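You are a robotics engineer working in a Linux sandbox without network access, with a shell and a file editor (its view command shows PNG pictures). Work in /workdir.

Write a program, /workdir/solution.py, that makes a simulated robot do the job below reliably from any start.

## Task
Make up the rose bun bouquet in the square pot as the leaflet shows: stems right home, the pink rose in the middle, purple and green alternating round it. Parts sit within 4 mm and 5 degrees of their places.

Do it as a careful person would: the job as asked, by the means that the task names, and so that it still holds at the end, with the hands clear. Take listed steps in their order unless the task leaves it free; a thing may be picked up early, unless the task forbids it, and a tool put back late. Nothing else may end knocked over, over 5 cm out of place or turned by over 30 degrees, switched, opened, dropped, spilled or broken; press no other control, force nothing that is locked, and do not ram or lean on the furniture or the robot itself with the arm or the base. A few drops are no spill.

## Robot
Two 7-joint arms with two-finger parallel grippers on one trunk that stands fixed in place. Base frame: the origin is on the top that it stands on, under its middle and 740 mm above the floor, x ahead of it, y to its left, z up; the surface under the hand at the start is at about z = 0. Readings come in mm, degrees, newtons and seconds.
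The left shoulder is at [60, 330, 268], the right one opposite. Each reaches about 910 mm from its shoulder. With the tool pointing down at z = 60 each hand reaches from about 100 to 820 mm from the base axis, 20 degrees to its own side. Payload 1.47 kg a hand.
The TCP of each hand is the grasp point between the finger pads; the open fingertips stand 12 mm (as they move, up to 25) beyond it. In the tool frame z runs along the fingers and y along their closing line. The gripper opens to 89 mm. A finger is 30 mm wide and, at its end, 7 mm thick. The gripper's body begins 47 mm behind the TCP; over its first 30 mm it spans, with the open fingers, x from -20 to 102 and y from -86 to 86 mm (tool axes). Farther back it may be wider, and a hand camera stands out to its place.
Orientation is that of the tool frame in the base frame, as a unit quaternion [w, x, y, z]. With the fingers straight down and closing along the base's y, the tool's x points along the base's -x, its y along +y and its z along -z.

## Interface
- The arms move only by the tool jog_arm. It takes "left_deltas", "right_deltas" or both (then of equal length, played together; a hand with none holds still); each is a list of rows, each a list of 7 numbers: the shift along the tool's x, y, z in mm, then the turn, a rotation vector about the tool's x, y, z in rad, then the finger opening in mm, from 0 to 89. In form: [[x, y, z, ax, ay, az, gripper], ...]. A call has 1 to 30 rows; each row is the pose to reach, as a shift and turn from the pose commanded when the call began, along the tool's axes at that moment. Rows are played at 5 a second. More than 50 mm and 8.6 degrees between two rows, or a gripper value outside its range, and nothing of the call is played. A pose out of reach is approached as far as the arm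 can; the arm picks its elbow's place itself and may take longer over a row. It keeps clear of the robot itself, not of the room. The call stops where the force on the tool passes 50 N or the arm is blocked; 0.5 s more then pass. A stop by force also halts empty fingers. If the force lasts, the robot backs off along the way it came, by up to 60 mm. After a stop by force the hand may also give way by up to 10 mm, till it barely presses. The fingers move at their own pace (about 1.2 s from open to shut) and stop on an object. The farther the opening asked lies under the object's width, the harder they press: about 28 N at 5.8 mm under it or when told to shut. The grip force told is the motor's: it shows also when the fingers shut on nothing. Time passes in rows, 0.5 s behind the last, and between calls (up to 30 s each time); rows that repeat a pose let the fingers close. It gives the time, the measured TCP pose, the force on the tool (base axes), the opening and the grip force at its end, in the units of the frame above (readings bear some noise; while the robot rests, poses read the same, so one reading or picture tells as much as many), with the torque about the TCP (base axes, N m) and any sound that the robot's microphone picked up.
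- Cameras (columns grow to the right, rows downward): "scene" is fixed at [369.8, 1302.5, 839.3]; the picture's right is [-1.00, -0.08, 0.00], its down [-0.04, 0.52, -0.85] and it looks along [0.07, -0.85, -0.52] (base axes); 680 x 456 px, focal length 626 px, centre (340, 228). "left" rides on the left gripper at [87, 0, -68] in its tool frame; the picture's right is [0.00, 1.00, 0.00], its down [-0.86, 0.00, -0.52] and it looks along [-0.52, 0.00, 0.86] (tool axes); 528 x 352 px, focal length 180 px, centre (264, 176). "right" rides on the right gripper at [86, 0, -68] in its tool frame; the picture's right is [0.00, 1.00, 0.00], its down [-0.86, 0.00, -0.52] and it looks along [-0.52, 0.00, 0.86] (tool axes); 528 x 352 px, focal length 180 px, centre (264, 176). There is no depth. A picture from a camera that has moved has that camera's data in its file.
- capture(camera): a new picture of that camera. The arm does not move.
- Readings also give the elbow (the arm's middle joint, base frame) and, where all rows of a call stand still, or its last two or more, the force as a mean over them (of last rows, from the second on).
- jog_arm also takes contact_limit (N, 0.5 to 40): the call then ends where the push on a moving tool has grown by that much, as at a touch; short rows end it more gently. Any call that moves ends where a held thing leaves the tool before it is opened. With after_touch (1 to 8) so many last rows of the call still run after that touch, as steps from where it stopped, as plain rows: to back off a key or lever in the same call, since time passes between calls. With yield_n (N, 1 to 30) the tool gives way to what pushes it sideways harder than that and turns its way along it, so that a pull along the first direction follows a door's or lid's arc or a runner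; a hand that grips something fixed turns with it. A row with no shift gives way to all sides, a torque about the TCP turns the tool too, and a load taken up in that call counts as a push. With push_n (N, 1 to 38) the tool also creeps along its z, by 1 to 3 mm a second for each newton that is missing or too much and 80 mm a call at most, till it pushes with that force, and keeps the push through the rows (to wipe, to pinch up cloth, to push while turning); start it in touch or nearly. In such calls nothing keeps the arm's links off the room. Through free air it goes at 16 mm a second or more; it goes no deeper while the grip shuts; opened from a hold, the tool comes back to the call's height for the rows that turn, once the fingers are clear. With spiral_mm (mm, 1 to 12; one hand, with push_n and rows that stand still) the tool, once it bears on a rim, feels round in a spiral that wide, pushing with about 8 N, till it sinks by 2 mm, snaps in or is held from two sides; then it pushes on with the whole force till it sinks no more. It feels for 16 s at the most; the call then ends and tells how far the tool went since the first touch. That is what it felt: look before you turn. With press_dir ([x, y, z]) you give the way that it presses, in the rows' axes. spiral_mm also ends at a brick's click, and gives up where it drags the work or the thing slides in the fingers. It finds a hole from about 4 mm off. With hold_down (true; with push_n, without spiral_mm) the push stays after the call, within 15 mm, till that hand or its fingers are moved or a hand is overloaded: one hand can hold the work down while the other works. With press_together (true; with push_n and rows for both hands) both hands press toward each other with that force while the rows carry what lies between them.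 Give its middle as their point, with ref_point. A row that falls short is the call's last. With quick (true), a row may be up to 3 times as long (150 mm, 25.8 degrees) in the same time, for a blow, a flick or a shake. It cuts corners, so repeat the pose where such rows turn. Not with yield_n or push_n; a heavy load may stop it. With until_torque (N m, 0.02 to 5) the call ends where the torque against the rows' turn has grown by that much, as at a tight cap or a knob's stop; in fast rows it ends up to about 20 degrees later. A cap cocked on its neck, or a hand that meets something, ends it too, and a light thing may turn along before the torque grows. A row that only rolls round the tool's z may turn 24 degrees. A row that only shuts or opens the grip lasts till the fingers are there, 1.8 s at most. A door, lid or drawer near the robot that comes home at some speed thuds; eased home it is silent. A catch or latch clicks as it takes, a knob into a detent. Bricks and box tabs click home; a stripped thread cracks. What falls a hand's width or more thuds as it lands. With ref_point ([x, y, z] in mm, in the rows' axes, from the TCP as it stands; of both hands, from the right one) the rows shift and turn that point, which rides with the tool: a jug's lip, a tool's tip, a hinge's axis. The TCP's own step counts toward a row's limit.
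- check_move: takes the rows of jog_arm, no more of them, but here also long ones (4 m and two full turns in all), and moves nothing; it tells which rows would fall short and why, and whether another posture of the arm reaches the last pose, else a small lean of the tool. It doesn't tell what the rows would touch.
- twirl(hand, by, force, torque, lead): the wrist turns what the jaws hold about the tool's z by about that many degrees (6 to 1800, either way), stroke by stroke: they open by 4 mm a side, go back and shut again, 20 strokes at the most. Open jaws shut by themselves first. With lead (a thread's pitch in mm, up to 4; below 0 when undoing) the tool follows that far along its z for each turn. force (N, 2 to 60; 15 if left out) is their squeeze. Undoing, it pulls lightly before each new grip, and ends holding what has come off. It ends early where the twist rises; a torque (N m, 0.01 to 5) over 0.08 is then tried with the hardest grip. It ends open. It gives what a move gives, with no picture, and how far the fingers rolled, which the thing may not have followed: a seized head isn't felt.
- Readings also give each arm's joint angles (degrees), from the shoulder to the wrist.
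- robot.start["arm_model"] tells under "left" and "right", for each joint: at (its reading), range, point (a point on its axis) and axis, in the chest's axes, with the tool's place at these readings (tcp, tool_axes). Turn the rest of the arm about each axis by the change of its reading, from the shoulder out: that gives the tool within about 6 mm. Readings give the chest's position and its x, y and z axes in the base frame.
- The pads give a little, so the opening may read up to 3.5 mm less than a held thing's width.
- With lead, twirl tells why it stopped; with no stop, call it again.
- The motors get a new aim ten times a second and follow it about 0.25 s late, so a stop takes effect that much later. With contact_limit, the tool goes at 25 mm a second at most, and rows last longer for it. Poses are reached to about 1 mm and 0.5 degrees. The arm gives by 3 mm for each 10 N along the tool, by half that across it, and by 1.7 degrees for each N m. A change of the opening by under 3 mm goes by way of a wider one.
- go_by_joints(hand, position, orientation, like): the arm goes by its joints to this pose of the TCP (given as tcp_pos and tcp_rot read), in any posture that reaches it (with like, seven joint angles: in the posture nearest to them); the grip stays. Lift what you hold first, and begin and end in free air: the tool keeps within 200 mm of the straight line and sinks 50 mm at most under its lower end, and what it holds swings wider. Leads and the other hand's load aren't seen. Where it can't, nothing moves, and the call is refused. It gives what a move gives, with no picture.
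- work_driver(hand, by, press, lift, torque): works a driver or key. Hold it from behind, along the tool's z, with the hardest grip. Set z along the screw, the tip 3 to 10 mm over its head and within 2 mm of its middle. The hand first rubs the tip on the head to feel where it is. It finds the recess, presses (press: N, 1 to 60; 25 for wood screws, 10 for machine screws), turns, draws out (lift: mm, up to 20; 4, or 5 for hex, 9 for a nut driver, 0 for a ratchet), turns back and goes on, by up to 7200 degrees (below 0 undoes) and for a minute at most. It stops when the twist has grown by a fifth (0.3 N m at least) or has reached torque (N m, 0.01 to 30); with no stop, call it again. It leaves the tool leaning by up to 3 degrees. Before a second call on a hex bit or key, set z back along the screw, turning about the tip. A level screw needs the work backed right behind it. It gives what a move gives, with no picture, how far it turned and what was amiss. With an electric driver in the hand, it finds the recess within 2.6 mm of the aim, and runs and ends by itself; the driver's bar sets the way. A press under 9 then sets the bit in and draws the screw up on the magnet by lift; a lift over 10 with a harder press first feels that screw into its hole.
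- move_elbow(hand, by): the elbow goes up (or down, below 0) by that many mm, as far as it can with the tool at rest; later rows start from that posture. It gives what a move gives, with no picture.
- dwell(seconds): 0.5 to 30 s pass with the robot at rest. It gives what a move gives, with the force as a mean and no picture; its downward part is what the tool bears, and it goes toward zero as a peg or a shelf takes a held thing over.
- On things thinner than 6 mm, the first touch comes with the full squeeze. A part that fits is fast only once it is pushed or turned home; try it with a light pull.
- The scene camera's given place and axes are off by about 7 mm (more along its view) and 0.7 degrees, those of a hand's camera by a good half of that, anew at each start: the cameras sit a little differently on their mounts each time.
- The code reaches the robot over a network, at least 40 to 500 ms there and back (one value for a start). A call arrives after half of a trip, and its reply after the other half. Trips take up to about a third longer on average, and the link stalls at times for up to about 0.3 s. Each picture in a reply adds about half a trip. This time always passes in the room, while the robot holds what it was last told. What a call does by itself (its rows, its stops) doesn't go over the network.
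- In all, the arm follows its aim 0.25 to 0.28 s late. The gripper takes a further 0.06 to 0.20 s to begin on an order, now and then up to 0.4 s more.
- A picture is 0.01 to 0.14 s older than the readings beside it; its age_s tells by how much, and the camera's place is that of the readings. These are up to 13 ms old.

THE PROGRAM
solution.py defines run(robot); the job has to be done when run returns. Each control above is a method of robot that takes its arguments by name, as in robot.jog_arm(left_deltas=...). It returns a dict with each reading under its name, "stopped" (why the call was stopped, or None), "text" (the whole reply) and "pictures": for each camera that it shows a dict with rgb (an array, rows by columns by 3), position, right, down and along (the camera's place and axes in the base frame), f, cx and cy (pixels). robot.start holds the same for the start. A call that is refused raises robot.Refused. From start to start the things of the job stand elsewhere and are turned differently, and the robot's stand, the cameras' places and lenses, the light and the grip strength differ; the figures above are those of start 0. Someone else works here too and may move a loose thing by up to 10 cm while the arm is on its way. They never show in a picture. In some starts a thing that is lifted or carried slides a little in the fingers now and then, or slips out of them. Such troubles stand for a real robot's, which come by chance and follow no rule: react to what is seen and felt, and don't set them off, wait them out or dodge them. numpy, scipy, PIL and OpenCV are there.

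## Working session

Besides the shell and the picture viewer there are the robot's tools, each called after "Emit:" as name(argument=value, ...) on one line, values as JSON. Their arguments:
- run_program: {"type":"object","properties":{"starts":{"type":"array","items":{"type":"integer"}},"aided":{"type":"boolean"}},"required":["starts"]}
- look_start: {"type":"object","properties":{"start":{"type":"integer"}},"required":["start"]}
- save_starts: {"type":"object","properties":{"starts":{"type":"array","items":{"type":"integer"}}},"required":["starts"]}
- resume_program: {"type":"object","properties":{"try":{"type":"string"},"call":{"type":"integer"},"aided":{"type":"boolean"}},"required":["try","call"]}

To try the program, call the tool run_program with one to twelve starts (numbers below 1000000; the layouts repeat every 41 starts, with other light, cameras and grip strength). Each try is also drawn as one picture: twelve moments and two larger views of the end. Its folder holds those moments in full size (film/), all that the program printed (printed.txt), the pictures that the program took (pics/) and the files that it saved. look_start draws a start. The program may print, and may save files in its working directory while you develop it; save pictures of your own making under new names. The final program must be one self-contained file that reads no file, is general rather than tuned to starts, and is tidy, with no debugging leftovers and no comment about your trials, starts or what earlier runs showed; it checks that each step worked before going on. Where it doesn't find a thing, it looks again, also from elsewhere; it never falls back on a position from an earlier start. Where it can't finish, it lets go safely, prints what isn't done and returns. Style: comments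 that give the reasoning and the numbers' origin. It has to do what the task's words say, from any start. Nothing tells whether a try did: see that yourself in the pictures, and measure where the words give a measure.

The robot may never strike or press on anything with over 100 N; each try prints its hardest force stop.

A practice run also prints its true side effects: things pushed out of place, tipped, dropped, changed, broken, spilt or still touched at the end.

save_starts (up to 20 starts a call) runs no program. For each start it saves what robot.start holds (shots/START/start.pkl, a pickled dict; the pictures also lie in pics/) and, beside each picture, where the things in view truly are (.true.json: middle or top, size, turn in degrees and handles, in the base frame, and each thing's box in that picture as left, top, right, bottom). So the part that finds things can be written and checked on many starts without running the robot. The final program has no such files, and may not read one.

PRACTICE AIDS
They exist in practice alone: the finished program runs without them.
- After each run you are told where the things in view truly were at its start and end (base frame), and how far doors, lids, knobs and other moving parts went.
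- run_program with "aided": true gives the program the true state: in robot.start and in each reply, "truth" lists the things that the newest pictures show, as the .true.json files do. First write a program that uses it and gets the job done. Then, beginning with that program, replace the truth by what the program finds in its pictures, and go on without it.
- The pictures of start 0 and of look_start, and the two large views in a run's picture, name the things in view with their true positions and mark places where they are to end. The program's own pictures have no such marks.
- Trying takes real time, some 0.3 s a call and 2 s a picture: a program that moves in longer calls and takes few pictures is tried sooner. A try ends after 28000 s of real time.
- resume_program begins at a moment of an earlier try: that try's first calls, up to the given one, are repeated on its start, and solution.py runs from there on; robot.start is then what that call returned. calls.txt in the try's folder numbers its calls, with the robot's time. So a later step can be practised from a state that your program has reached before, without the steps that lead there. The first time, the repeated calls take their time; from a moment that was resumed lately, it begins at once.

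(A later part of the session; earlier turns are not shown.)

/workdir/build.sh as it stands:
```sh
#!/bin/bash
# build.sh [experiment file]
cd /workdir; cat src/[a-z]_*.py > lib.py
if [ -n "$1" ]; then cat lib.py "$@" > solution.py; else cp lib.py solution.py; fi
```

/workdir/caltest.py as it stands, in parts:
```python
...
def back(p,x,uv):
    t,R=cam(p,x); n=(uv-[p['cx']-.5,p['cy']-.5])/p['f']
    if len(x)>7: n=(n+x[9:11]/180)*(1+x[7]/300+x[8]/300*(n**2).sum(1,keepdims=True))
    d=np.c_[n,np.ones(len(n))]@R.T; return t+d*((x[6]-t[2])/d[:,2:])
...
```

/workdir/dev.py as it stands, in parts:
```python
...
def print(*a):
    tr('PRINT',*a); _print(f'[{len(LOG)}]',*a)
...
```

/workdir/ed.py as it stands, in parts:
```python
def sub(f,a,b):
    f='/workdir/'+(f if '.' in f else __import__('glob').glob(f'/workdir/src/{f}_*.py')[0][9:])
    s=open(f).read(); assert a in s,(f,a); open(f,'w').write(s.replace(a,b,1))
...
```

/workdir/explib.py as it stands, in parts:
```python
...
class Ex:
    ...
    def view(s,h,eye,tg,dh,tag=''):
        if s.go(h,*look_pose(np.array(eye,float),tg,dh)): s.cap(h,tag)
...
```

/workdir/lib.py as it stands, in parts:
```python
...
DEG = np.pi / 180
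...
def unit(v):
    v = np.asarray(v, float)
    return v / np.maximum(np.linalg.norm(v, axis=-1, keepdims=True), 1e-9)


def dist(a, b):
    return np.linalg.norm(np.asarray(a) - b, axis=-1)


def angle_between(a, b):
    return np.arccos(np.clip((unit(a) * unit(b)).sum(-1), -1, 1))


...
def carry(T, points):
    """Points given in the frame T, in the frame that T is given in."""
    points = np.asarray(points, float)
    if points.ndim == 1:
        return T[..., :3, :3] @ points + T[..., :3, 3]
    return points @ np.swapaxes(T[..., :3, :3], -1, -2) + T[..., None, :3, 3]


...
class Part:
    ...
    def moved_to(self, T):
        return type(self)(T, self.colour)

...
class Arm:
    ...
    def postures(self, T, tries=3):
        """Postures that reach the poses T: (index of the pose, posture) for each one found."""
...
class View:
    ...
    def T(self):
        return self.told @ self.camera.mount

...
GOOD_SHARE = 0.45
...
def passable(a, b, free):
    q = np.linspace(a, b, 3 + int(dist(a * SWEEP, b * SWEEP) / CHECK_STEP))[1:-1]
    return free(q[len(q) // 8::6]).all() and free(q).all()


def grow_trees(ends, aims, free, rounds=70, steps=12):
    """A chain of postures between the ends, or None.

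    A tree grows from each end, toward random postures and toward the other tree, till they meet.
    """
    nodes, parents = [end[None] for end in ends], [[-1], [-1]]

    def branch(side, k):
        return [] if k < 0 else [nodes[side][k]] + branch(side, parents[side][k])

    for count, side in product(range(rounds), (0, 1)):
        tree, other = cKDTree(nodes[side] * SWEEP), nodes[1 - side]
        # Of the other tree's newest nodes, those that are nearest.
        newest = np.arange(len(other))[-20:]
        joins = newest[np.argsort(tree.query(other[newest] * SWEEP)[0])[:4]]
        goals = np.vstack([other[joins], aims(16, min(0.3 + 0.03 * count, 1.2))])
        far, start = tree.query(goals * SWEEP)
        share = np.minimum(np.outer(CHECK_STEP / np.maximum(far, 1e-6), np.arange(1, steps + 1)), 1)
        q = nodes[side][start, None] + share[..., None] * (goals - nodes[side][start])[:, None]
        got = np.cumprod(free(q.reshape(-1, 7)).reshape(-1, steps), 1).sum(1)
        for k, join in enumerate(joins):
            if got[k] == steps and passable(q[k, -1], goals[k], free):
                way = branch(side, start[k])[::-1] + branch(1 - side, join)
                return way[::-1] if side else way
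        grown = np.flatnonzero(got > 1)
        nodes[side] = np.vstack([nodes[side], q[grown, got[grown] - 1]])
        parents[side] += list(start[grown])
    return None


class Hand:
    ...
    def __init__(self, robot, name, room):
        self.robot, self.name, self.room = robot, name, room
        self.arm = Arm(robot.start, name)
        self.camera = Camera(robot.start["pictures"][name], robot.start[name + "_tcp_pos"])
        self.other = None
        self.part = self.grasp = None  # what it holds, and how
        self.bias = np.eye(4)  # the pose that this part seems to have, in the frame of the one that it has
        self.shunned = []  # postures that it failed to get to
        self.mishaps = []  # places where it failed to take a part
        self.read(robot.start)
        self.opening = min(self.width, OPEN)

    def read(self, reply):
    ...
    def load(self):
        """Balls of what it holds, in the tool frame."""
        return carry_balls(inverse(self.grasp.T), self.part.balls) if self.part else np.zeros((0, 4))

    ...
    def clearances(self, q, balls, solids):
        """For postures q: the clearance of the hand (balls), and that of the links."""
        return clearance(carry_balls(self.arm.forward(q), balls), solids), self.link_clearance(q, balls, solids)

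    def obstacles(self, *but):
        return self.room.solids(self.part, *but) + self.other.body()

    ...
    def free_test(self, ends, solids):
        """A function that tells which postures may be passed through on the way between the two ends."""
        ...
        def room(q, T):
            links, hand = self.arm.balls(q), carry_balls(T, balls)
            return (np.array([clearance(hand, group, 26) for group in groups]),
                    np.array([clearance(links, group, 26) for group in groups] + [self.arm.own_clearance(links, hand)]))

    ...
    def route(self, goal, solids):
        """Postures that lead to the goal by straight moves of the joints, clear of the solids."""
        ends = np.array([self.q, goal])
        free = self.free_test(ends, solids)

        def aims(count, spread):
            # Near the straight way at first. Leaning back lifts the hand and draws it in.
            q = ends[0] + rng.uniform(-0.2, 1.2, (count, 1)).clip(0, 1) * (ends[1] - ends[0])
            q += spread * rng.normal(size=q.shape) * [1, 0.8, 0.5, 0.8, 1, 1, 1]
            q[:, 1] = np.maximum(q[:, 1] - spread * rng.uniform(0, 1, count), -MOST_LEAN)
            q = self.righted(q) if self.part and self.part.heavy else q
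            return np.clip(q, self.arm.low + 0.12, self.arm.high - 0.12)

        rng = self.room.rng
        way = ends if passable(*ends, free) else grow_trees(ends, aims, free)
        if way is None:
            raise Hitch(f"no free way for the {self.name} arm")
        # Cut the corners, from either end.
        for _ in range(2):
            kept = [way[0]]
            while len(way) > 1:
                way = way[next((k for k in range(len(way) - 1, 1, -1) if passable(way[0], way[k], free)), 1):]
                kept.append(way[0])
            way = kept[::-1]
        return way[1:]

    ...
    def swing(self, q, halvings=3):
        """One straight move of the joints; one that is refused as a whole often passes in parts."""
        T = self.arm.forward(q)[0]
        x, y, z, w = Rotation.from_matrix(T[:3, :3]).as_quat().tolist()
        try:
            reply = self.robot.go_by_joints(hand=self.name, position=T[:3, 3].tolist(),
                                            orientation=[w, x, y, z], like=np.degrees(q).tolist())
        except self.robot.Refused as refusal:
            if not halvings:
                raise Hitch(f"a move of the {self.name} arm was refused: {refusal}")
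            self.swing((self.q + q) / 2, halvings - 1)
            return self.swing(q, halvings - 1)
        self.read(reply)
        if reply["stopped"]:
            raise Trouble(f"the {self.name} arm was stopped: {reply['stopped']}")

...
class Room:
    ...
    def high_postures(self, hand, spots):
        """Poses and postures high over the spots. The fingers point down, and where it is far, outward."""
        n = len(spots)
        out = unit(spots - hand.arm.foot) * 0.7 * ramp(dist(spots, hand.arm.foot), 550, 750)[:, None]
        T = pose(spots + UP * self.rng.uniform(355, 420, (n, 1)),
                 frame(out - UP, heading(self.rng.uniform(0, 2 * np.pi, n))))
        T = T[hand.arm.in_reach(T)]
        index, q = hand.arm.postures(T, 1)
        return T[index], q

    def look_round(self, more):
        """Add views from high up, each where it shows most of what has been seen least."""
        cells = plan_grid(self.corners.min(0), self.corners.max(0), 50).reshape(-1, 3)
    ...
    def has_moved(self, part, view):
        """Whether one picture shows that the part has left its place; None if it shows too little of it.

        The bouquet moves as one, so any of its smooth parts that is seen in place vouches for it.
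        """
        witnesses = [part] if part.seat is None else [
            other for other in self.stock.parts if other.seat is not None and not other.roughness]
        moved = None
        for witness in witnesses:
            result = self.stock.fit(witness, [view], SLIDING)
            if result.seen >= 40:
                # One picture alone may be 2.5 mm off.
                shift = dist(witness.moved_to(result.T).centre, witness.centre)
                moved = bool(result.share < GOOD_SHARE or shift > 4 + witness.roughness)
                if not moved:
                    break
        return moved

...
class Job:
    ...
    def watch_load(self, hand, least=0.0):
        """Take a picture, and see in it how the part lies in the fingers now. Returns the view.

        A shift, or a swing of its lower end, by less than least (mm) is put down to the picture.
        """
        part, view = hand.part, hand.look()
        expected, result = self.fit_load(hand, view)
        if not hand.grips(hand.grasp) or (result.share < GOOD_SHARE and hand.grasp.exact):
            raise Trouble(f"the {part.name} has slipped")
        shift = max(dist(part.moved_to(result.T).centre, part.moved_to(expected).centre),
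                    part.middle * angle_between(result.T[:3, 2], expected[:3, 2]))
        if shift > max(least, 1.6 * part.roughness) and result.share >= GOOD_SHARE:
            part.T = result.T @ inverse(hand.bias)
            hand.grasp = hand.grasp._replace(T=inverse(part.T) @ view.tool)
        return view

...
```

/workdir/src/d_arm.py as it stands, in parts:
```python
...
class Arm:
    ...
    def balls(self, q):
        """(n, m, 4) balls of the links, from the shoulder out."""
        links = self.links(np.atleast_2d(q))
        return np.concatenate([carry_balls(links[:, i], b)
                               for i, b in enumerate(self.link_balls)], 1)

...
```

```bash
cd /workdir; cat ed.py; cat > e_.py <<'E'
from ed import *
sub('h','''def grow_trees(ends, aims, free, rounds=70, steps=12):
    """A chain of postures between the ends, or None.

    A tree grows from each end, toward random postures and toward the other tree, till they meet.
    """
    nodes, parents = [end[None] for end in ends], [[-1], [-1]]
''','''def grow_trees(trail, goal, aims, free, rounds=70, steps=12):
    """A chain of postures from the trail's first one to the goal, or None.

    A tree grows from each end, toward random postures and toward the other tree, till they meet.
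    The trail is a way that is known to be free; it makes the first tree's trunk.
    """
    nodes, parents = [np.array(trail), goal[None]], [list(range(-1, len(trail) - 1)), [-1]]
''')
sub('h','''        self.shunned = []  # postures that it failed to get to
''','''        self.passed = []  # postures that it has come by
        self.shunned = []  # postures that it failed to get to
''')
sub('h','''        rng = self.room.rng
        way = ends if passable(*ends, free) else grow_trees(ends, aims, free)
        if way is None:
''','''        if passable(*ends, free):
            return [goal]
        # Out of a tight corner, the likeliest way is the one that led into it.
        rng, trail = self.room.rng, [self.q]
        for q in self.passed[:-20:-1]:
            if not passable(trail[-1], q, free):
                break
            trail.append(q)
        way = grow_trees(trail, goal, aims, free)
        if way is None:
''')
sub('h','''            return self.swing(q, halvings - 1)
        self.read(reply)
''','''            return self.swing(q, halvings - 1)
        self.passed.append(self.q)
        self.read(reply)
''')
sub('j','''                # One picture alone may be 2.5 mm off.
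                shift = dist(witness.moved_to(result.T).centre, witness.centre)
                moved = bool(result.share < GOOD_SHARE or shift > 4 + witness.roughness)
''','''                # One picture alone may be 2.5 mm off, and twice that along its line of sight.
                shift, sight = witness.moved_to(result.T).centre - witness.centre, unit(witness.centre - view.eye)
                moved = bool(result.share < GOOD_SHARE or dist(shift, shift @ sight * sight / 2) > 4 + witness.roughness)
''')
sub('m','''        A shift, or a swing of its lower end, by less than least (mm) is put down to the picture.
''','''        A shift or a turn that moves it by less than least (mm) is put down to the picture.
''')
sub('m','''        shift = max(dist(part.moved_to(result.T).centre, part.moved_to(expected).centre),
                    part.middle * angle_between(result.T[:3, 2], expected[:3, 2]))
''','''        shift = dist(carry(result.T, part.marks), carry(expected, part.marks)).max()
''')
E
python e_.py; ./build.sh dev.py; awk 'length>120' lib.py
cat > t32.py <<'E'
from sv import *
import time
job=load('023_start46_88'); room=job.room
L,R=room.hands
start,LOG=pickle.load(open('runs/023_start46/log.pkl','rb'))
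qs=[np.radians(r['left_joint angles']) for k,r in LOG[:82] if k=='go_by_joints' and not isinstance(r,str)]
qs=[q for q,p in zip(qs,qs[1:]) if np.abs(q-p).max()>0.01]
print(np.degrees(qs))
for passed in (qs,[]):
  L.passed=passed
  for g in L.shunned[:6]:
    t=time.time()
    try: w=L.route(g,L.obstacles()); print(len(w),time.time()-t)
    except Hitch as e: print(e,time.time()-t)
E
python t32.py
```

```text
def sub(f,a,b):
    f='/workdir/'+(f if '.' in f else __import__('glob').glob(f'/workdir/src/{f}_*.py')[0][9:])
    s=open(f).read(); assert a in s,(f,a); open(f,'w').write(s.replace(a,b,1))
def between(f,a,b,new):
    f=__import__('glob').glob(f'/workdir/src/{f}_*.py')[0]
    s=open(f).read(); i=s.index(a); j=s.index(b,i) if b else len(s); open(f,'w').write(s[:i]+new+s[j:])
                moved = bool(result.share < GOOD_SHARE or dist(shift, shift @ sight * sight / 2) > 4 + witness.roughness)
[[  35.   -28.4   -5.4  115.5   -2.6   92.8 -134.8]
 [  34.5  -28.3   -5.   115.4   -2.4   92.9  -45.2]
 [  32.8  -28.2   -3.9  115.4   -1.8   92.9   44.2]
 [  32.5  -28.3   -3.7  115.5   -1.7   92.7  135. ]
 [  14.7   35.1   -4.    55.6    3.1   54.6   46.9]
 [  65.2  -14.6   -7.3  100.2   -5.7   84.3  -49. ]
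 [  93.4  -12.1   -1.9  107.6   -0.5   84.5  -61.5]
 [  89.2  -12.1    1.9  108.     0.2   84.2  -29.1]
 [  90.3  -26.8  -10.8  104.8    4.   101.5  -79. ]
 [ 140.7  -26.8  -36.9   68.1  -19.2  115.   -27.3]
 [ 152.8  -44.7  -23.4   68.1  -50.2  135.7 -120.6]
 [ 156.5  -42.8    8.4   55.5  -35.4  111.1  -91.4]]
no free way for the left arm 5.7304747104644775
no free way for the left arm 4.8170061111450195
no free way for the left arm 4.325077772140503
no free way for the left arm 4.953681945800781
no free way for the left arm 4.793910264968872
no free way for the left arm 5.6966166496276855
no free way for the left arm 4.1040730476379395
no free way for the left arm 4.646069765090942
no free way for the left arm 4.4243004322052
no free way for the left arm 4.16910982131958
no free way for the left arm 5.164948463439941
no free way for the left arm 4.8955979347229
```

```bash
cd /workdir; cat > t32.py <<'E'
from sv import *
import time
job=load('023_start46_88'); room=job.room
L,R=room.hands
start,LOG=pickle.load(open('runs/023_start46/log.pkl','rb'))
qs=[np.radians(r['left_joint angles']) for k,r in LOG[:82] if k=='go_by_joints' and not isinstance(r,str)]
qs=[q for q,p in zip(qs,qs[1:]) if np.abs(q-p).max()>0.01]
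g=L.shunned[0]; sol=L.obstacles()
free=L.free_test(np.array([L.q,g]),sol)
tr=[L.q]+qs[::-1]
for a,b in list(zip(tr,tr[1:]))[:7]:
    q=np.linspace(a,b,30); print(free(q).astype(int))
    for s in sol:
        h,l=L.clearances(q,L.balls(),[s])
        if h.min()<27 or l.min()<12: print('   ',type(s).__name__,h.min(),l.min(),s.low,s.high)
E
python t32.py
```

```text
[1 1 1 1 1 1 1 1 1 1 1 1 1 1 1 1 1 1 1 1 1 1 1 1 1 1 1 1 0 0]
    Convex 40.0 7.766438244896506 [-100000. -100000. -100000.] [100000. 100000. 100000.]
[0 0 1 0 0 0 0 0 0 0 0 0 0 0 0 0 0 0 0 0 0 0 0 0 0 0 0 0 0 0]
    Convex 40.0 6.089635525691278 [-100000. -100000. -100000.] [100000. 100000. 100000.]
[0 0 0 0 0 0 0 0 0 0 0 0 0 0 0 1 1 1 1 1 1 1 1 1 1 1 1 1 1 1]
    Convex 40.0 6.089635525691278 [-100000. -100000. -100000.] [100000. 100000. 100000.]
[1 1 1 1 1 1 1 1 1 1 1 1 1 1 1 1 1 1 1 1 1 1 1 1 1 1 1 1 1 0]
    Convex 40.0 9.765913313785063 [-100000. -100000. -100000.] [100000. 100000. 100000.]
[0 1 1 1 1 1 1 1 1 1 1 1 1 1 1 1 1 1 1 1 1 1 1 1 1 1 1 1 1 1]
    Convex 40.0 9.765913313785063 [-100000. -100000. -100000.] [100000. 100000. 100000.]
[1 1 1 1 1 1 1 1 1 1 1 1 1 1 1 1 1 1 1 1 1 1 1 1 1 1 1 1 1 1]
[1 1 1 1 1 1 1 1 1 1 1 1 1 1 1 1 1 1 1 1 1 1 1 0 0 0 0 0 0 0]
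    Balls 40.0 8.07451045981432 [-316.  224.  -16.] [-24. 516. 276.]
```

```bash
cd /workdir; cat > e_.py <<'E'
from ed import *
sub('h','''def grow_trees(trail, goal, aims, free, rounds=70, steps=12):
    """A chain of postures from the trail's first one to the goal, or None.

    A tree grows from each end, toward random postures and toward the other tree, till they meet.
    The trail is a way that is known to be free; it makes the first tree's trunk.
    """
    nodes, parents = [np.array(trail), goal[None]], [list(range(-1, len(trail) - 1)), [-1]]
''','''def grow_trees(ends, aims, free, rounds=70, steps=12):
    """A chain of postures between the ends, or None.

    A tree grows from each end, toward random postures and toward the other tree, till they meet.
    """
    nodes, parents = [end[None] for end in ends], [[-1], [-1]]
''')
sub('h','''        self.passed = []  # postures that it has come by
''','')
sub('h','''        if passable(*ends, free):
            return [goal]
        # Out of a tight corner, the likeliest way is the one that led into it.
        rng, trail = self.room.rng, [self.q]
        for q in self.passed[:-20:-1]:
            if not passable(trail[-1], q, free):
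                break
            trail.append(q)
        way = grow_trees(trail, goal, aims, free)
        if way is None:
''','''        rng = self.room.rng
        way = ends if passable(*ends, free) else grow_trees(ends, aims, free)
        if way is None:
''')
sub('h','''        self.passed.append(self.q)
''','')
sub('j','''                moved = bool(result.share < GOOD_SHARE or dist(shift, shift @ sight * sight / 2) > 4 + witness.roughness)
''','''                shift = dist(shift, shift @ sight * sight / 2)
                moved = bool(result.share < GOOD_SHARE or shift > 4 + witness.roughness)
''')
sub('j','''        index, q = hand.arm.postures(T, 1)
        return T[index], q
''','''        index, q = hand.arm.postures(T, 1)
        # An arm that has turned past the mast, or past a wall, may not find its way back.
        ahead = np.abs(q[:, 0]) < 105 * DEG
        return T[index[ahead]], q[ahead]
''')
E
python e_.py; ./build.sh dev.py; awk 'length>120' lib.py; python - <<'E'
import pickle,glob,numpy as np
for f in sorted(glob.glob('/workdir/runs/02[0-3]_*/log.pkl')):
    s,L=pickle.load(open(f,'rb'))
    out=[]
    for h in('left','right'):
        q=np.array([r[h+'_joint angles'] for k,r in L if not isinstance(r,str) and h+'_joint angles' in r])
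        out+=[round(q[:,0].min()),round(q[:,0].max())]
    print(f[14:-8],out,s['left_joint angles'][0],s['right_joint angles'][0])
E
```

```text
020_start17 [-96, 86, -8, 86] -70.8 44.5
020_start20 [-49, 84, -77, 76] 45.3 42.2
020_start21 [-58, 91, -69, 97] 90.3 48.5
021_start17 [-93, 79, -6, 85] -70.8 44.5
021_start22 [-96, 106, 2, 86] -93.8 40.9
021_start23 [-48, 114, -19, 82] 39.0 45.5
021_start24 [-63, 94, -7, 77] -34.6 65.4
021_start25 [-51, 119, -19, 92] -51.0 29.1
021_start3 [-83, 90, -14, 159] -50.8 37.8
022_start22 [-96, 86, -54, 83] -93.8 40.9
022_start27 [-55, 94, -21, 154] 59.2 28.0
022_start28 [-37, 112, -72, 76] 36.9 61.0
022_start29 [-72, 90, 3, 151] 39.2 41.5
022_start50 [-81, 129, -85, 102] -51.7 40.8
022_start63 [-73, 87, -44, 140] -70.0 48.0
022_start66 [-76, 87, -7, 86] 83.3 36.4
022_start67 [-92, 76, -34, 84] 44.6 71.0
023_start27 [-74, 87, -16, 81] 59.2 28.0
023_start41 [-82, 91, -60, 83] 50.6 65.6
023_start42 [-77, 100, -19, 83] 46.1 54.3
023_start43 [-64, 142, -67, 77] 43.1 -52.7
023_start45 [-63, 88, -72, 85] 73.5 60.2
023_start46 [15, 156, -39, 95] 34.2 59.0
023_start47 [-79, 73, -33, 85] -18.3 41.1
023_start48 [-100, 85, 3, 92] -74.7 32.8
023_start49 [-68, 89, -11, 81] 59.1 48.4
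023_start68 [-71, 94, -11, 93] 90.6 52.8
```

Emit:
run_program(starts=[51,52,53,54,55,56,57,58,59,60], aided=true)

```text
start 51: the program ran to its end; ended at 809 s after 443 calls; force stops 0; side effects: none; picture: runs/024_start51/film.png
truly, at the start (base frame, mm): square gift pot middle [378.0, 188.0, 44.0], turned 82.0 degrees; stem holder middle [485.0, 413.0, 82.0], turned 138.0 degrees; pink steamed rose middle [268.0, -27.0, 29.0], turned -158.0 degrees; cupped stem middle [815.0, 277.0, 15.0], turned -29.0 degrees; purple steamed rose middle [320.0, 45.0, 29.0], turned -158.0 degrees; cupped stem middle [729.0, 80.0, 15.0], turned -23.0 degrees; green steamed rose middle [135.0, 117.0, 21.0], turned -128.0 degrees; cupped stem middle [638.0, 251.0, 66.0], turned -123.0 degrees; purple steamed rose middle [355.0, -42.0, 29.0], turned -18.0 degrees; cupped stem middle [558.0, 53.0, 15.0], turned -139.0 degrees; green steamed rose middle [214.0, -88.0, 29.0], turned -141.0 degrees; leaflet middle [452.0, -249.0, 133.0], turned -132.0 degrees; stem rack middle [662.0, 288.0, 20.0], turned -123.0 degrees; bun board middle [268.0, -27.0, 4.0], turned -158.0 degrees
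truly, at the end (base frame, mm): square gift pot middle [378.0, 188.0, 44.0], turned 82.0 degrees; stem holder middle [377.0, 188.0, 128.0], turned 82.0 degrees; pink steamed rose middle [378.0, 189.0, 217.0], turned -156.0 degrees; cupped stem middle [344.0, 162.0, 114.0], turned 159.0 degrees; purple steamed rose middle [323.0, 146.0, 173.0], turned -120.0 degrees; cupped stem middle [411.0, 214.0, 114.0], turned -19.0 degrees; green steamed rose middle [419.0, 134.0, 173.0], turned 140.0 degrees; cupped stem middle [352.0, 221.0, 114.0], turned 52.0 degrees; purple steamed rose middle [432.0, 228.0, 173.0], turned 62.0 degrees; cupped stem middle [403.0, 154.0, 114.0], turned -167.0 degrees; green steamed rose middle [336.0, 243.0, 173.0], turned 124.0 degrees; bun board middle [268.0, -27.0, 4.0], turned -158.0 degrees
[338] Setback: the left hand fell short (stopped in row 12 (left hand): the force on the tool changed by as much as was asked; the commanded pose now lies on the row's line, as far along as the tool got).
[443] The bouquet is made up.
cpu 98

start 52: the program ran to its end; ended at 1259 s after 615 calls; force stops 0; side effects: none; picture: runs/024_start52/film.png
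truly, at the start (base frame, mm): square gift pot middle [399.0, 11.0, 44.0], turned 66.0 degrees; stem holder middle [205.0, -81.0, 82.0], turned -7.0 degrees; pink steamed rose middle [672.0, 111.0, 29.0], turned -5.0 degrees; cupped stem middle [105.0, 201.0, 35.0], turned -3.0 degrees; purple steamed rose middle [628.0, -93.0, 21.0], turned 59.0 degrees; cupped stem middle [257.0, 281.0, 15.0], turned -76.0 degrees; green steamed rose middle [769.0, -124.0, 21.0], turned -121.0 degrees; cupped stem middle [328.0, 185.0, 58.0], turned 160.0 degrees; purple steamed rose middle [589.0, 137.0, 29.0], turned -123.0 degrees; cupped stem middle [473.0, 152.0, 15.0], turned -145.0 degrees; green steamed rose middle [747.0, 134.0, 29.0], turned 27.0 degrees; stem rack middle [230.0, 148.0, 20.0], turned 0.0 degrees; leaflet middle [685.0, 377.0, 133.0], turned -2.0 degrees; bun board middle [672.0, 111.0, 4.0], turned -5.0 degrees
truly, at the end (base frame, mm): square gift pot middle [399.0, 11.0, 44.0], turned 66.0 degrees; stem holder middle [398.0, 11.0, 128.0], turned -25.0 degrees; pink steamed rose middle [398.0, 13.0, 217.0], turned -180.0 degrees; cupped stem middle [383.0, 51.0, 114.0], turned 52.0 degrees; purple steamed rose middle [374.0, 76.0, 173.0], turned 120.0 degrees; cupped stem middle [413.0, -28.0, 114.0], turned 168.0 degrees; green steamed rose middle [463.0, 35.0, 173.0], turned -102.0 degrees; cupped stem middle [438.0, 26.0, 114.0], turned -140.0 degrees; purple steamed rose middle [422.0, -53.0, 173.0], turned 162.0 degrees; cupped stem middle [358.0, -3.0, 114.0], turned 44.0 degrees; green steamed rose middle [334.0, -12.0, 173.0], turned -13.0 degrees; stem rack middle [227.0, 150.0, 20.0], turned -1.0 degrees
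[145] Setback: the stem is not where it was.
[212] Setback: the right hand fell short (stopped in row 15 (right hand): the force on the tool changed by as much as was asked; the commanded pose now lies on the row's line, as far along as the tool got).
[263] Setback: the left hand fell short (stopped in row 15 (left hand): the force on the tool changed by as much as was asked; the commanded pose now lies on the row's line, as far along as the tool got).
[615] The bouquet is made up.
cpu 216

start 53: the program ran to its end; ended at 700 s after 416 calls; force stops 0; side effects: none; picture: runs/024_start53/film.png
truly, at the start (base frame, mm): square gift pot middle [354.0, 159.0, 44.0], turned 133.0 degrees; stem holder middle [453.0, 383.0, 82.0], turned -83.0 degrees; pink steamed rose middle [245.0, -44.0, 29.0], turned -140.0 degrees; cupped stem middle [803.0, 450.0, 15.0], turned -134.0 degrees; purple steamed rose middle [246.0, 91.0, 25.0], turned 89.0 degrees; cupped stem middle [692.0, 204.0, 66.0], turned -128.0 degrees; green steamed rose middle [126.0, -66.0, 29.0], turned 72.0 degrees; cupped stem middle [700.0, 131.0, 35.0], turned 44.0 degrees; purple steamed rose middle [343.0, -36.0, 29.0], turned -150.0 degrees; cupped stem middle [621.0, 17.0, 15.0], turned -68.0 degrees; green steamed rose middle [247.0, -138.0, 29.0], turned -162.0 degrees; leaflet middle [439.0, -258.0, 133.0], turned -135.0 degrees; bun board middle [245.0, -44.0, 4.0], turned -140.0 degrees; stem rack middle [666.0, 168.0, 20.0], turned -128.0 degrees
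truly, at the end (base frame, mm): square gift pot middle [354.0, 159.0, 44.0], turned 133.0 degrees; stem holder middle [354.0, 159.0, 128.0], turned -47.0 degrees; pink steamed rose middle [355.0, 161.0, 217.0], turned -107.0 degrees; cupped stem middle [396.0, 157.0, 114.0], turned -132.0 degrees; purple steamed rose middle [352.0, 91.0, 173.0], turned 145.0 degrees; cupped stem middle [312.0, 161.0, 114.0], turned -119.0 degrees; green steamed rose middle [423.0, 156.0, 173.0], turned 128.0 degrees; cupped stem middle [356.0, 202.0, 114.0], turned 173.0 degrees; purple steamed rose middle [358.0, 228.0, 173.0], turned -79.0 degrees; cupped stem middle [353.0, 117.0, 114.0], turned 124.0 degrees; green steamed rose middle [286.0, 162.0, 173.0], turned 153.0 degrees; leaflet middle [439.0, -258.0, 133.0], turned -135.0 degrees
[416] The bouquet is made up.
cpu 89

start 54: the program ran to its end; ended at 716 s after 460 calls; force stops 0; side effects: none; picture: runs/024_start54/film.png
truly, at the start (base frame, mm): square gift pot middle [395.0, 376.0, 44.0], turned 35.0 degrees; stem holder middle [528.0, 466.0, 82.0], turned 48.0 degrees; pink steamed rose middle [394.0, 34.0, 29.0], turned -130.0 degrees; cupped stem middle [841.0, 186.0, 15.0], turned 139.0 degrees; purple steamed rose middle [331.0, 119.0, 24.0], turned -15.0 degrees; cupped stem middle [714.0, 366.0, 66.0], turned -135.0 degrees; green steamed rose middle [71.0, 151.0, 21.0], turned 20.0 degrees; cupped stem middle [645.0, 152.0, 15.0], turned -8.0 degrees; purple steamed rose middle [478.0, 71.0, 29.0], turned 20.0 degrees; cupped stem middle [530.0, 185.0, 15.0], turned -163.0 degrees; green steamed rose middle [383.0, -54.0, 29.0], turned 80.0 degrees; leaflet middle [508.0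, -163.0, 133.0], turned -133.0 degrees; bun board middle [394.0, 34.0, 4.0], turned -130.0 degrees
truly, at the end (base frame, mm): square gift pot middle [395.0, 376.0, 44.0], turned 35.0 degrees; stem holder middle [395.0, 375.0, 128.0], turned 35.0 degrees; pink steamed rose middle [394.0, 375.0, 217.0], turned -85.0 degrees; cupped stem middle [402.0, 417.0, 114.0], turned -9.0 degrees; purple steamed rose middle [407.0, 443.0, 173.0], turned 90.0 degrees; cupped stem middle [353.0, 382.0, 114.0], turned -140.0 degrees; green steamed rose middle [462.0, 363.0, 173.0], turned -127.0 degrees; cupped stem middle [388.0, 334.0, 114.0], turned 123.0 degrees; purple steamed rose middle [384.0, 307.0, 173.0], turned 5.0 degrees; cupped stem middle [436.0, 367.0, 114.0], turned -165.0 degrees; green steamed rose middle [327.0, 388.0, 173.0], turned 150.0 degrees; leaflet middle [508.0, -163.0, 133.0], turned -133.0 degrees; ball of twine middle [260.0, -402.0, 35.0], turned -135.0 degrees
[460] The bouquet is made up.
cpu 93

start 55: the program ran to its end; ended at 590 s after 369 calls; force stops 0; side effects: none; picture: runs/024_start55/film.png
truly, at the start (base frame, mm): square gift pot middle [400.0, 181.0, 44.0], turned 133.0 degrees; stem holder middle [468.0, 360.0, 82.0], turned 127.0 degrees; pink steamed rose middle [253.0, -73.0, 29.0], turned -152.0 degrees; cupped stem middle [757.0, 241.0, 15.0], turned 166.0 degrees; purple steamed rose middle [297.0, 4.0, 29.0], turned -152.0 degrees; cupped stem middle [651.0, 236.0, 66.0], turned -135.0 degrees; green steamed rose middle [165.0, -68.0, 29.0], turned -82.0 degrees; cupped stem middle [644.0, 159.0, 35.0], turned 45.0 degrees; purple steamed rose middle [334.0, -59.0, 29.0], turned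 112.0 degrees; cupped stem middle [529.0, 117.0, 66.0], turned -135.0 degrees; green steamed rose middle [210.0, -150.0, 29.0], turned 58.0 degrees; leaflet middle [561.0, -203.0, 133.0], turned -137.0 degrees; stem rack middle [621.0, 205.0, 20.0], turned -135.0 degrees; bun board middle [253.0, -73.0, 4.0], turned -152.0 degrees
truly, at the end (base frame, mm): square gift pot middle [400.0, 181.0, 44.0], turned 133.0 degrees; stem holder middle [399.0, 180.0, 128.0], turned 133.0 degrees; pink steamed rose middle [399.0, 182.0, 217.0], turned -128.0 degrees; cupped stem middle [398.0, 138.0, 114.0], turned -115.0 degrees; purple steamed rose middle [397.0, 112.0, 173.0], turned -90.0 degrees; cupped stem middle [401.0, 222.0, 114.0], turned -13.0 degrees; green steamed rose middle [468.0, 177.0, 173.0], turned -24.0 degrees; cupped stem middle [357.0, 181.0, 114.0], turned -26.0 degrees; purple steamed rose middle [401.0, 249.0, 173.0], turned 131.0 degrees; cupped stem middle [442.0, 178.0, 114.0], turned -9.0 degrees; green steamed rose middle [331.0, 182.0, 173.0], turned -150.0 degrees; leaflet middle [561.0, -203.0, 133.0], turned -137.0 degrees; bun board middle [253.0, -73.0, 4.0], turned -152.0 degrees
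[369] The bouquet is made up.
cpu 83

start 56: the program ran to its end; ended at 860 s after 452 calls; force stops 0; side effects: none; picture: runs/024_start56/film.png
truly, at the start (base frame, mm): square gift pot middle [396.0, 127.0, 44.0], turned -1.0 degrees; stem holder middle [289.0, 323.0, 82.0], turned 29.0 degrees; pink steamed rose middle [256.0, -26.0, 29.0], turned -131.0 degrees; cupped stem middle [816.0, 427.0, 15.0], turned -140.0 degrees; purple steamed rose middle [253.0, 86.0, 29.0], turned 140.0 degrees; cupped stem middle [756.0, 351.0, 35.0], turned -35.0 degrees; green steamed rose middle [171.0, -52.0, 29.0], turned -61.0 degrees; cupped stem middle [667.0, 94.0, 15.0], turned 122.0 degrees; purple steamed rose middle [340.0, -1.0, 29.0], turned 9.0 degrees; cupped stem middle [604.0, 209.0, 15.0], turned -37.0 degrees; green steamed rose middle [241.0, -114.0, 29.0], turned 79.0 degrees; leaflet middle [463.0, -273.0, 133.0], turned -137.0 degrees; bun board middle [256.0, -26.0, 4.0], turned -131.0 degrees
truly, at the end (base frame, mm): square gift pot middle [396.0, 127.0, 44.0], turned -1.0 degrees; stem holder middle [396.0, 127.0, 128.0], turned 90.0 degrees; pink steamed rose middle [397.0, 128.0, 217.0], turned -131.0 degrees; cupped stem middle [426.0, 156.0, 114.0], turned -57.0 degrees; purple steamed rose middle [348.0, 78.0, 173.0], turned 120.0 degrees; cupped stem middle [366.0, 97.0, 114.0], turned -63.0 degrees; green steamed rose middle [347.0, 176.0, 173.0], turned -49.0 degrees; cupped stem middle [366.0, 157.0, 114.0], turned -90.0 degrees; purple steamed rose middle [444.0, 176.0, 173.0], turned 19.0 degrees; cupped stem middle [425.0, 97.0, 114.0], turned 103.0 degrees; green steamed rose middle [445.0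, 79.0, 173.0], turned 85.0 degrees; bun board middle [256.0, -26.0, 4.0], turned -131.0 degrees
[452] The bouquet is made up.
cpu 123

start 57: the program ran to its end; ended at 763 s after 433 calls; force stops 0; side effects: none; picture: runs/024_start57/film.png
truly, at the start (base frame, mm): square gift pot middle [482.0, 196.0, 44.0], turned 36.0 degrees; stem holder middle [611.0, 378.0, 82.0], turned -45.0 degrees; pink steamed rose middle [367.0, -15.0, 29.0], turned -122.0 degrees; cupped stem middle [854.0, 507.0, 15.0], turned -172.0 degrees; purple steamed rose middle [366.0, 74.0, 29.0], turned -122.0 degrees; cupped stem middle [815.0, 316.0, 15.0], turned -29.0 degrees; green steamed rose middle [245.0, -19.0, 25.0], turned 154.0 degrees; cupped stem middle [716.0, 225.0, 35.0], turned 176.0 degrees; purple steamed rose middle [489.0, -13.0, 25.0], turned -25.0 degrees; cupped stem middle [650.0, 84.0, 15.0], turned -52.0 degrees; green steamed rose middle [367.0, -103.0, 29.0], turned 88.0 degrees; leaflet middle [509.0, -232.0, 133.0], turned -137.0 degrees; bun board middle [367.0, -15.0, 4.0], turned -122.0 degrees
truly, at the end (base frame, mm): square gift pot middle [482.0, 196.0, 44.0], turned 36.0 degrees; stem holder middle [482.0, 195.0, 128.0], turned 36.0 degrees; pink steamed rose middle [482.0, 195.0, 217.0], turned -96.0 degrees; cupped stem middle [488.0, 236.0, 114.0], turned -38.0 degrees; purple steamed rose middle [472.0, 127.0, 173.0], turned -144.0 degrees; cupped stem middle [475.0, 153.0, 114.0], turned -167.0 degrees; green steamed rose middle [549.0, 186.0, 173.0], turned 151.0 degrees; cupped stem middle [440.0, 201.0, 114.0], turned 78.0 degrees; purple steamed rose middle [493.0, 263.0, 173.0], turned -78.0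 degrees; cupped stem middle [523.0, 188.0, 114.0], turned -47.0 degrees; green steamed rose middle [414.0, 206.0, 173.0], turned 152.0 degrees; leaflet middle [509.0, -232.0, 133.0], turned -137.0 degrees; ball of twine middle [296.0, -437.0, 35.0], turned -135.0 degrees; stem rack middle [720.0, 298.0, 20.0], turned -135.0 degrees
[433] The bouquet is made up.
cpu 96

start 58: the program ran to its end; ended at 899 s after 460 calls; force stops 0; side effects: none; picture: runs/024_start58/film.png
truly, at the start (base frame, mm): square gift pot middle [232.0, 331.0, 44.0], turned -68.0 degrees; stem holder middle [209.0, 585.0, 82.0], turned -91.0 degrees; pink steamed rose middle [211.0, 100.0, 29.0], turned -106.0 degrees; cupped stem middle [452.0, 739.0, 15.0], turned -135.0 degrees; purple steamed rose middle [125.0, 151.0, 26.0], turned 173.0 degrees; cupped stem middle [513.0, 547.0, 17.0], turned 174.0 degrees; green steamed rose middle [156.0, 34.0, 29.0], turned 142.0 degrees; cupped stem middle [512.0, 442.0, 15.0], turned 178.0 degrees; purple steamed rose middle [321.0, 133.0, 26.0], turned 149.0 degrees; cupped stem middle [387.0, 365.0, 15.0], turned -38.0 degrees; green steamed rose middle [236.0, 15.0, 29.0], turned 104.0 degrees; leaflet middle [555.0, 43.0, 133.0], turned -97.0 degrees; stem rack middle [348.0, 570.0, 20.0], turned -90.0 degrees; ball of twine middle [568.0, -250.0, 35.0], turned -90.0 degrees; bun board middle [211.0, 100.0, 4.0], turned -106.0 degrees
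truly, at the end (base frame, mm): square gift pot middle [266.0, 339.0, 44.0], turned -68.0 degrees; stem holder middle [266.0, 340.0, 128.0], turned -158.0 degrees; pink steamed rose middle [267.0, 342.0, 217.0], turned -143.0 degrees; cupped stem middle [282.0, 379.0, 114.0], turned -74.0 degrees; purple steamed rose middle [239.0, 277.0, 173.0], turned -175.0 degrees; cupped stem middle [250.0, 301.0, 114.0], turned -177.0 degrees; green steamed rose middle [330.0, 314.0, 173.0], turned -167.0 degrees; cupped stem middle [227.0, 356.0, 114.0], turned -17.0 degrees; purple steamed rose middle [291.0, 404.0, 173.0], turned -143.0 degrees; cupped stem middle [305.0, 324.0, 114.0], turned -49.0 degrees; green steamed rose middle [203.0, 365.0, 173.0], turned 61.0 degrees
[460] The bouquet is made up.
cpu 101

start 59: the program ran to its end; ended at 933 s after 494 calls; force stops 0; side effects: none; picture: runs/024_start59/film.png
truly, at the start (base frame, mm): square gift pot middle [373.0, 229.0, 44.0], turned 106.0 degrees; stem holder middle [196.0, 8.0, 82.0], turned -29.0 degrees; pink steamed rose middle [500.0, 488.0, 29.0], turned 49.0 degrees; cupped stem middle [13.0, 207.0, 15.0], turned -70.0 degrees; purple steamed rose middle [620.0, 300.0, 21.0], turned 173.0 degrees; cupped stem middle [102.0, 158.0, 66.0], turned 47.0 degrees; green steamed rose middle [587.0, 524.0, 29.0], turned 162.0 degrees; cupped stem middle [155.0, 437.0, 15.0], turned 147.0 degrees; purple steamed rose middle [415.0, 463.0, 29.0], turned -171.0 degrees; cupped stem middle [219.0, 282.0, 66.0], turned 47.0 degrees; green steamed rose middle [514.0, 576.0, 29.0], turned -101.0 degrees; leaflet middle [369.0, 715.0, 133.0], turned 38.0 degrees; bun board middle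 [500.0, 488.0, 4.0], turned 49.0 degrees
truly, at the end (base frame, mm): square gift pot middle [373.0, 229.0, 44.0], turned 106.0 degrees; stem holder middle [374.0, 229.0, 128.0], turned -74.0 degrees; pink steamed rose middle [373.0, 228.0, 217.0], turned 66.0 degrees; cupped stem middle [354.0, 192.0, 114.0], turned -142.0 degrees; purple steamed rose middle [407.0, 289.0, 173.0], turned -158.0 degrees; cupped stem middle [394.0, 266.0, 114.0], turned 163.0 degrees; green steamed rose middle [433.0, 196.0, 173.0], turned 123.0 degrees; cupped stem middle [411.0, 209.0, 114.0], turned -140.0 degrees; purple steamed rose middle [342.0, 168.0, 173.0], turned 68.0 degrees; cupped stem middle [337.0, 249.0, 114.0], turned 57.0 degrees; green steamed rose middle [314.0, 263.0, 173.0], turned 88.0 degrees; bun board middle [500.0, 488.0, 4.0], turned 49.0 degrees
[160] Setback: a move of the left arm was refused: it found no way there; nothing moved.
[221] Setback: there is no way to get a stem into its place.
[225] Setback: there is no way to get a stem into its place.
[229] Setback: there is no way to get a stem into its place.
[494] The bouquet is made up.
cpu 181

start 60: the program ran to its end; ended at 867 s after 518 calls; force stops 0; side effects: none; picture: runs/024_start60/film.png
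truly, at the start (base frame, mm): square gift pot middle [399.0, 161.0, 44.0], turned -150.0 degrees; stem holder middle [516.0, 321.0, 82.0], turned 76.0 degrees; pink steamed rose middle [289.0, -44.0, 29.0], turned -143.0 degrees; cupped stem middle [856.0, 350.0, 15.0], turned -152.0 degrees; purple steamed rose middle [239.0, 208.0, 21.0], turned 174.0 degrees; cupped stem middle [750.0, 228.0, 15.0], turned 103.0 degrees; green steamed rose middle [180.0, 51.0, 21.0], turned -17.0 degrees; cupped stem middle [729.0, 98.0, 15.0], turned -24.0 degrees; purple steamed rose middle [400.0, -53.0, 29.0], turned -165.0 degrees; cupped stem middle [478.0, 104.0, 15.0], turned 25.0 degrees; green steamed rose middle [258.0, -127.0, 29.0], turned 67.0 degrees; leaflet middle [406.0, -290.0, 133.0], turned -132.0 degrees; bun board middle [289.0, -44.0, 4.0], turned -143.0 degrees; stem rack middle [649.0, 228.0, 20.0], turned -135.0 degrees
truly, at the end (base frame, mm): square gift pot middle [399.0, 161.0, 44.0], turned -150.0 degrees; stem holder middle [398.0, 162.0, 128.0], turned -150.0 degrees; pink steamed rose middle [398.0, 160.0, 217.0], turned -123.0 degrees; cupped stem middle [409.0, 203.0, 114.0], turned 39.0 degrees; purple steamed rose middle [464.0, 146.0, 173.0], turned 141.0 degrees; cupped stem middle [357.0, 173.0, 114.0], turned -112.0 degrees; green steamed rose middle [381.0, 96.0, 173.0], turned 39.0 degrees; cupped stem middle [387.0, 121.0, 114.0], turned 133.0 degrees; purple steamed rose middle [332.0, 181.0, 173.0], turned -127.0 degrees; cupped stem middle [439.0, 151.0, 114.0], turned -161.0 degrees; green steamed rose middle [416.0, 228.0, 173.0], turned -161.0 degrees; bun board middle [289.0, -44.0, 4.0], turned -143.0 degrees
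[339] Setback: the right hand fell short (stopped in row 8 (right hand): the held thing left the tool; the commanded pose is now the measured one).
[340] Setback: the right hand has lost its load.
[518] The bouquet is made up.
cpu 140
```

```bash
cd /workdir; python final.py runs/024_* 2>&1 | tail -30 || cat final.py; for s in 51 52; do echo == $s; grep -v '  pic' runs/024_start$s/trace.txt | cut -c1-200 | grep -B14 -A2 'PRINT Setback'; done
```

```text
Traceback (most recent call last):
  File "/workdir/final.py", line 5, in <module>
    s,L=pickle.load(open(f'runs/{run}/log.pkl','rb')); T={}
                    ~~~~^^^^^^^^^^^^^^^^^^^^^^^^^^^^
FileNotFoundError: [Errno 2] No such file or directory: 'runs/runs/024_start51/log.pkl'
== 51
[325]     fit holder 2 S 0.92/319 moved [-0.2  0.2  0.3] 0.3 err [ 0.3 -0.4 -0. ] tilt 0.3/0
[325]     fit purple rose 2 A 0.92/98 moved [ 0.8  0.9 -0. ] 0.1 err [-1.1  0.4  1.6] tilt 22.6/22
[325]     fit holder 2 A 0.90/322 moved [0.1 0.1 0.5] 0.4 err [ 0.5 -0.2  0.2] tilt 0.4/0
[325]     fit stem 2 A 0.98/81 moved [ 0.4  0.2 -0.3] 1.1 err [ 0.3  0.7 -0.2] tilt 21.8/22
[325]     fit green rose 2 A 0.80/64 moved [-1.6  2.6 -2. ] 0.1 err [-0.3 -0.  -0.4] tilt 22.5/22
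[325]     fit green rose 2 A 0.72/141 moved [ 1.  -0.9 -1.2] 0.2 err [-0.8  0.8  0.4] tilt 22.6/22
[325] plan_transfer -> purple rose [320.4  42.8  25.7] cost 4.6 left -0/47 open 64.8 direct 1.4s
[331]     fit purple rose 2 A 0.96/163 moved [-0.6  0.9  2.5] 0.6 err [-0.3 -1.3  1.1] tilt 0.8/0
[331]     fit purple rose 2 A 0.96/163 moved [-0.6  0.9  2.5] 0.6 err [-0.3 -1.3  1.1] tilt 0.8/0
[331]     fit pink rose 2 S 0.99/189 moved [ 0.2 -0.1  0.2] 0.1 err [ 0.8 -1.  -0. ] tilt 0.0/0
[331] plan_transfer -> purple rose [319.8  43.7  27. ] cost 6.6 left -0/47 open 64.8 direct 1.0s
[331] pick 
[335]     fit purple rose 1 S 1.00/71 moved [-0.3  1.2 -0. ] 0.0 err [-0.6 -0.1 -0.2] tilt 0.0/0
[336]    jog_arm left [320.1, 42.2, 65.2] F [0.5, -0.7, 0.2] w 64.8 0.0 ['stopped in row 12 (left hand): touch']
[338] PRINT Setback: the left hand fell short (stopped in row 12 (left hand): the force on the tool changed by as much as was asked; the commanded pose now lies on the row's line, as far along as the 
[380]     fit holder 4 S 0.04/669 moved [-0.3 -3.  -0. ] 0.3 err [608.   69.4  -0.3] tilt 0.0/0
[380]     fit holder 4 S 0.06/555 moved [-2.1 -1.  -0. ] 0.6 err [606.2  71.4  -0.3] tilt 0.0/0
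== 52
[130]    jog_arm left [475.6, 44.0, 208.3] F [0.2, 0.4, -0.2] w 53.2 27.6 
[131]     fit stem 1 H 0.91/170 moved [ 0.  -0.4  0. ] 0.3 err [-0.6 -1.6 -0.4] tilt 23.0/23
[131]     fit holder 1 S 0.86/270 moved [0.7 0.3 0.1] 0.1 err [ 0.8  0.2 -0.2] tilt 0.1/0
[133]    jog_arm left [461.4, 38.4, 167.8] F [-0.1, -0.8, 1.0] w 53.2 28.0 ['stopped in row 15 (left hand): touch']
[134]    jog_arm left [461.7, 38.2, 167.1] F [1.5, 1.6, 12.3] w 53.2 28.0 
[136] inspect 
[140]     fit holder 2 S 0.92/442 moved [-0.1  0.4  0. ] 0.5 err [ 0.   0.4 -0.3] tilt 0.1/0
[140]     fit stem 2 A 0.96/82 moved [ 0.5 -0.8 -0.7] 0.6 err [ 0.2 -1.2 -0.4] tilt 22.6/22
[140]     fit holder 2 A 0.91/443 moved [-0.   0.  -0.1] 0.2 err [ 0.1  0.4 -0.4] tilt 0.2/0
[140] plan_transfer -> stem [448.2 184.7  24.4] cost 7.2 left 58/53 open 71 direct 3.2s
[145]     fit stem 2 A 0.00/394 moved [0. 0. 0.] 0.0 err [-32.1 -92.7   0.3] tilt 77.7/78
[145]     fit stem 2 A 0.00/394 moved [0. 0. 0.] 0.0 err [-32.1 -92.7   0.3] tilt 77.7/78
[145]     fit stem 2 A 0.00/394 moved [0. 0. 0.] 0.0 err [-32.1 -92.7   0.3] tilt 77.7/78
[145]     fit stem 2 A 0.00/394 moved [0. 0. 0.] 0.0 err [-32.1 -92.7   0.3] tilt 77.7/78
[145] PRINT Setback: the stem is not where it was.
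[192] survey -> 14 views, walls 2, missing [] hol*[399.  11. 141.] pot*[399.  11.  50.] ste*[453.  31. 154.] ste[104. 166.  59.] ste[218. 270.  24.] ste[464. 249.  24.] gre[ 770. -125.   18.] gre[746.
[192] inspect 
[198]     fit holder 2 S 0.95/528 moved [-0.2 -0.   0. ] 0.1 err [ 0.1  0.3 -0.3] tilt 0.1/0
[198]     fit holder 2 A 0.95/530 moved [-0.  0.  0.] 0.1 err [ 0.1  0.3 -0.3] tilt 0.1/0
[198]     fit stem 2 A 0.97/149 moved [ 0.5 -0.3 -0.9] 2.1 err [ 0.5 -0.5 -0.7] tilt 22.1/22
[198] plan_transfer -> stem [104.1 166.4  58.5] cost 5.0 right 35/53 open 71 direct 3.9s
[205]     fit stem 2 A 0.99/286 moved [-0.2 -0.6  1.1] 2.1 err [ 0.7 -0.6 -0.1] tilt 54.5/55
[205]     fit stem 2 A 0.99/286 moved [-0.2 -0.6  1.1] 2.1 err [ 0.7 -0.6 -0.1] tilt 54.5/55
[205] plan_transfer -> stem [103.8 165.8  59.6] cost 6.9 right 35/53 open 71 direct 1.0s
[205] pick 
[209]     fit stem 1 S 0.99/141 moved [ 0.4  0.1 -0.1] 0.1 err [ 1.2 -0.5 -0.1] tilt 54.6/55
[210]    jog_arm right [108.9, 152.5, 77.5] F [-1.1, -0.5, 0.8] w 71.2 0.1 ['stopped in row 15 (right hand): touch']
[212] PRINT Setback: the right hand fell short (stopped in row 15 (right hand): the force on the tool changed by as much as was asked; the commanded pose now lies on the row's line, as far along as th
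[245]     fit stem 3 A 0.26/58 moved [-4.2 -1.6  4. ] 3.6 err [-268.4  165.2   47.9] tilt 49.6/55
[245] survey -> 14 views, walls 2, missing [] hol*[399.  11. 141.] pot*[399.  11.  50.] ste*[453.  31. 154.] ste[104. 166.  59.] ste[464. 248.  24.] ste[218. 270.  24.] gre[ 770. -125.   19.] gre[746.
[245] inspect 
[252]     fit holder 2 S 0.98/455 moved [-0.  -0.2  0.3] 0.1 err [0.2 0.2 0. ] tilt 0.0/0
[252]     fit holder 2 A 0.97/454 moved [0.  0.  0.5] 0.1 err [0.2 0.2 0.2] tilt 0.1/0
[252]     fit stem 2 A 1.00/111 moved [ 0.6 -0.4 -0.8] 0.9 err [ 0.9 -0.6 -0.7] tilt 21.8/22
[252] plan_transfer -> stem [104.  166.1  59. ] cost 5.3 left 35/53 open 71 direct 3.1s
[257]     fit stem 2 A 0.98/282 moved [-0.3 -0.4  0.6] 3.4 err [ 0.6 -0.9 -0.3] tilt 54.3/55
[257]     fit stem 2 A 0.98/282 moved [-0.3 -0.4  0.6] 3.4 err [ 0.6 -0.9 -0.3] tilt 54.3/55
[257] plan_transfer -> stem [103.7 165.7  59.5] cost 7.1 left 35/53 open 71 direct 1.1s
[257] pick 
[260]     fit stem 1 S 0.98/140 moved [ 0.5  0.  -0.1] 0.4 err [ 0.9 -0.8 -0.3] tilt 54.4/55
[261]    jog_arm left [114.8, 147.0, 80.8] F [-0.5, 0.2, 2.1] w 70.6 0.0 ['stopped in row 15 (left hand): touch']
[263] PRINT Setback: the left hand fell short (stopped in row 15 (left hand): the force on the tool changed by as much as was asked; the commanded pose now lies on the row's line, as far along as the 
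[302] survey -> 14 views, walls 2, missing [] hol*[399.  11. 141.] pot*[399.  11.  50.] ste*[453.  31. 154.] ste[102. 170.  59.] ste[218. 270.  24.] ste[464. 248.  24.] gre[ 770. -125.   18.] gre[746.
[302] inspect 
```

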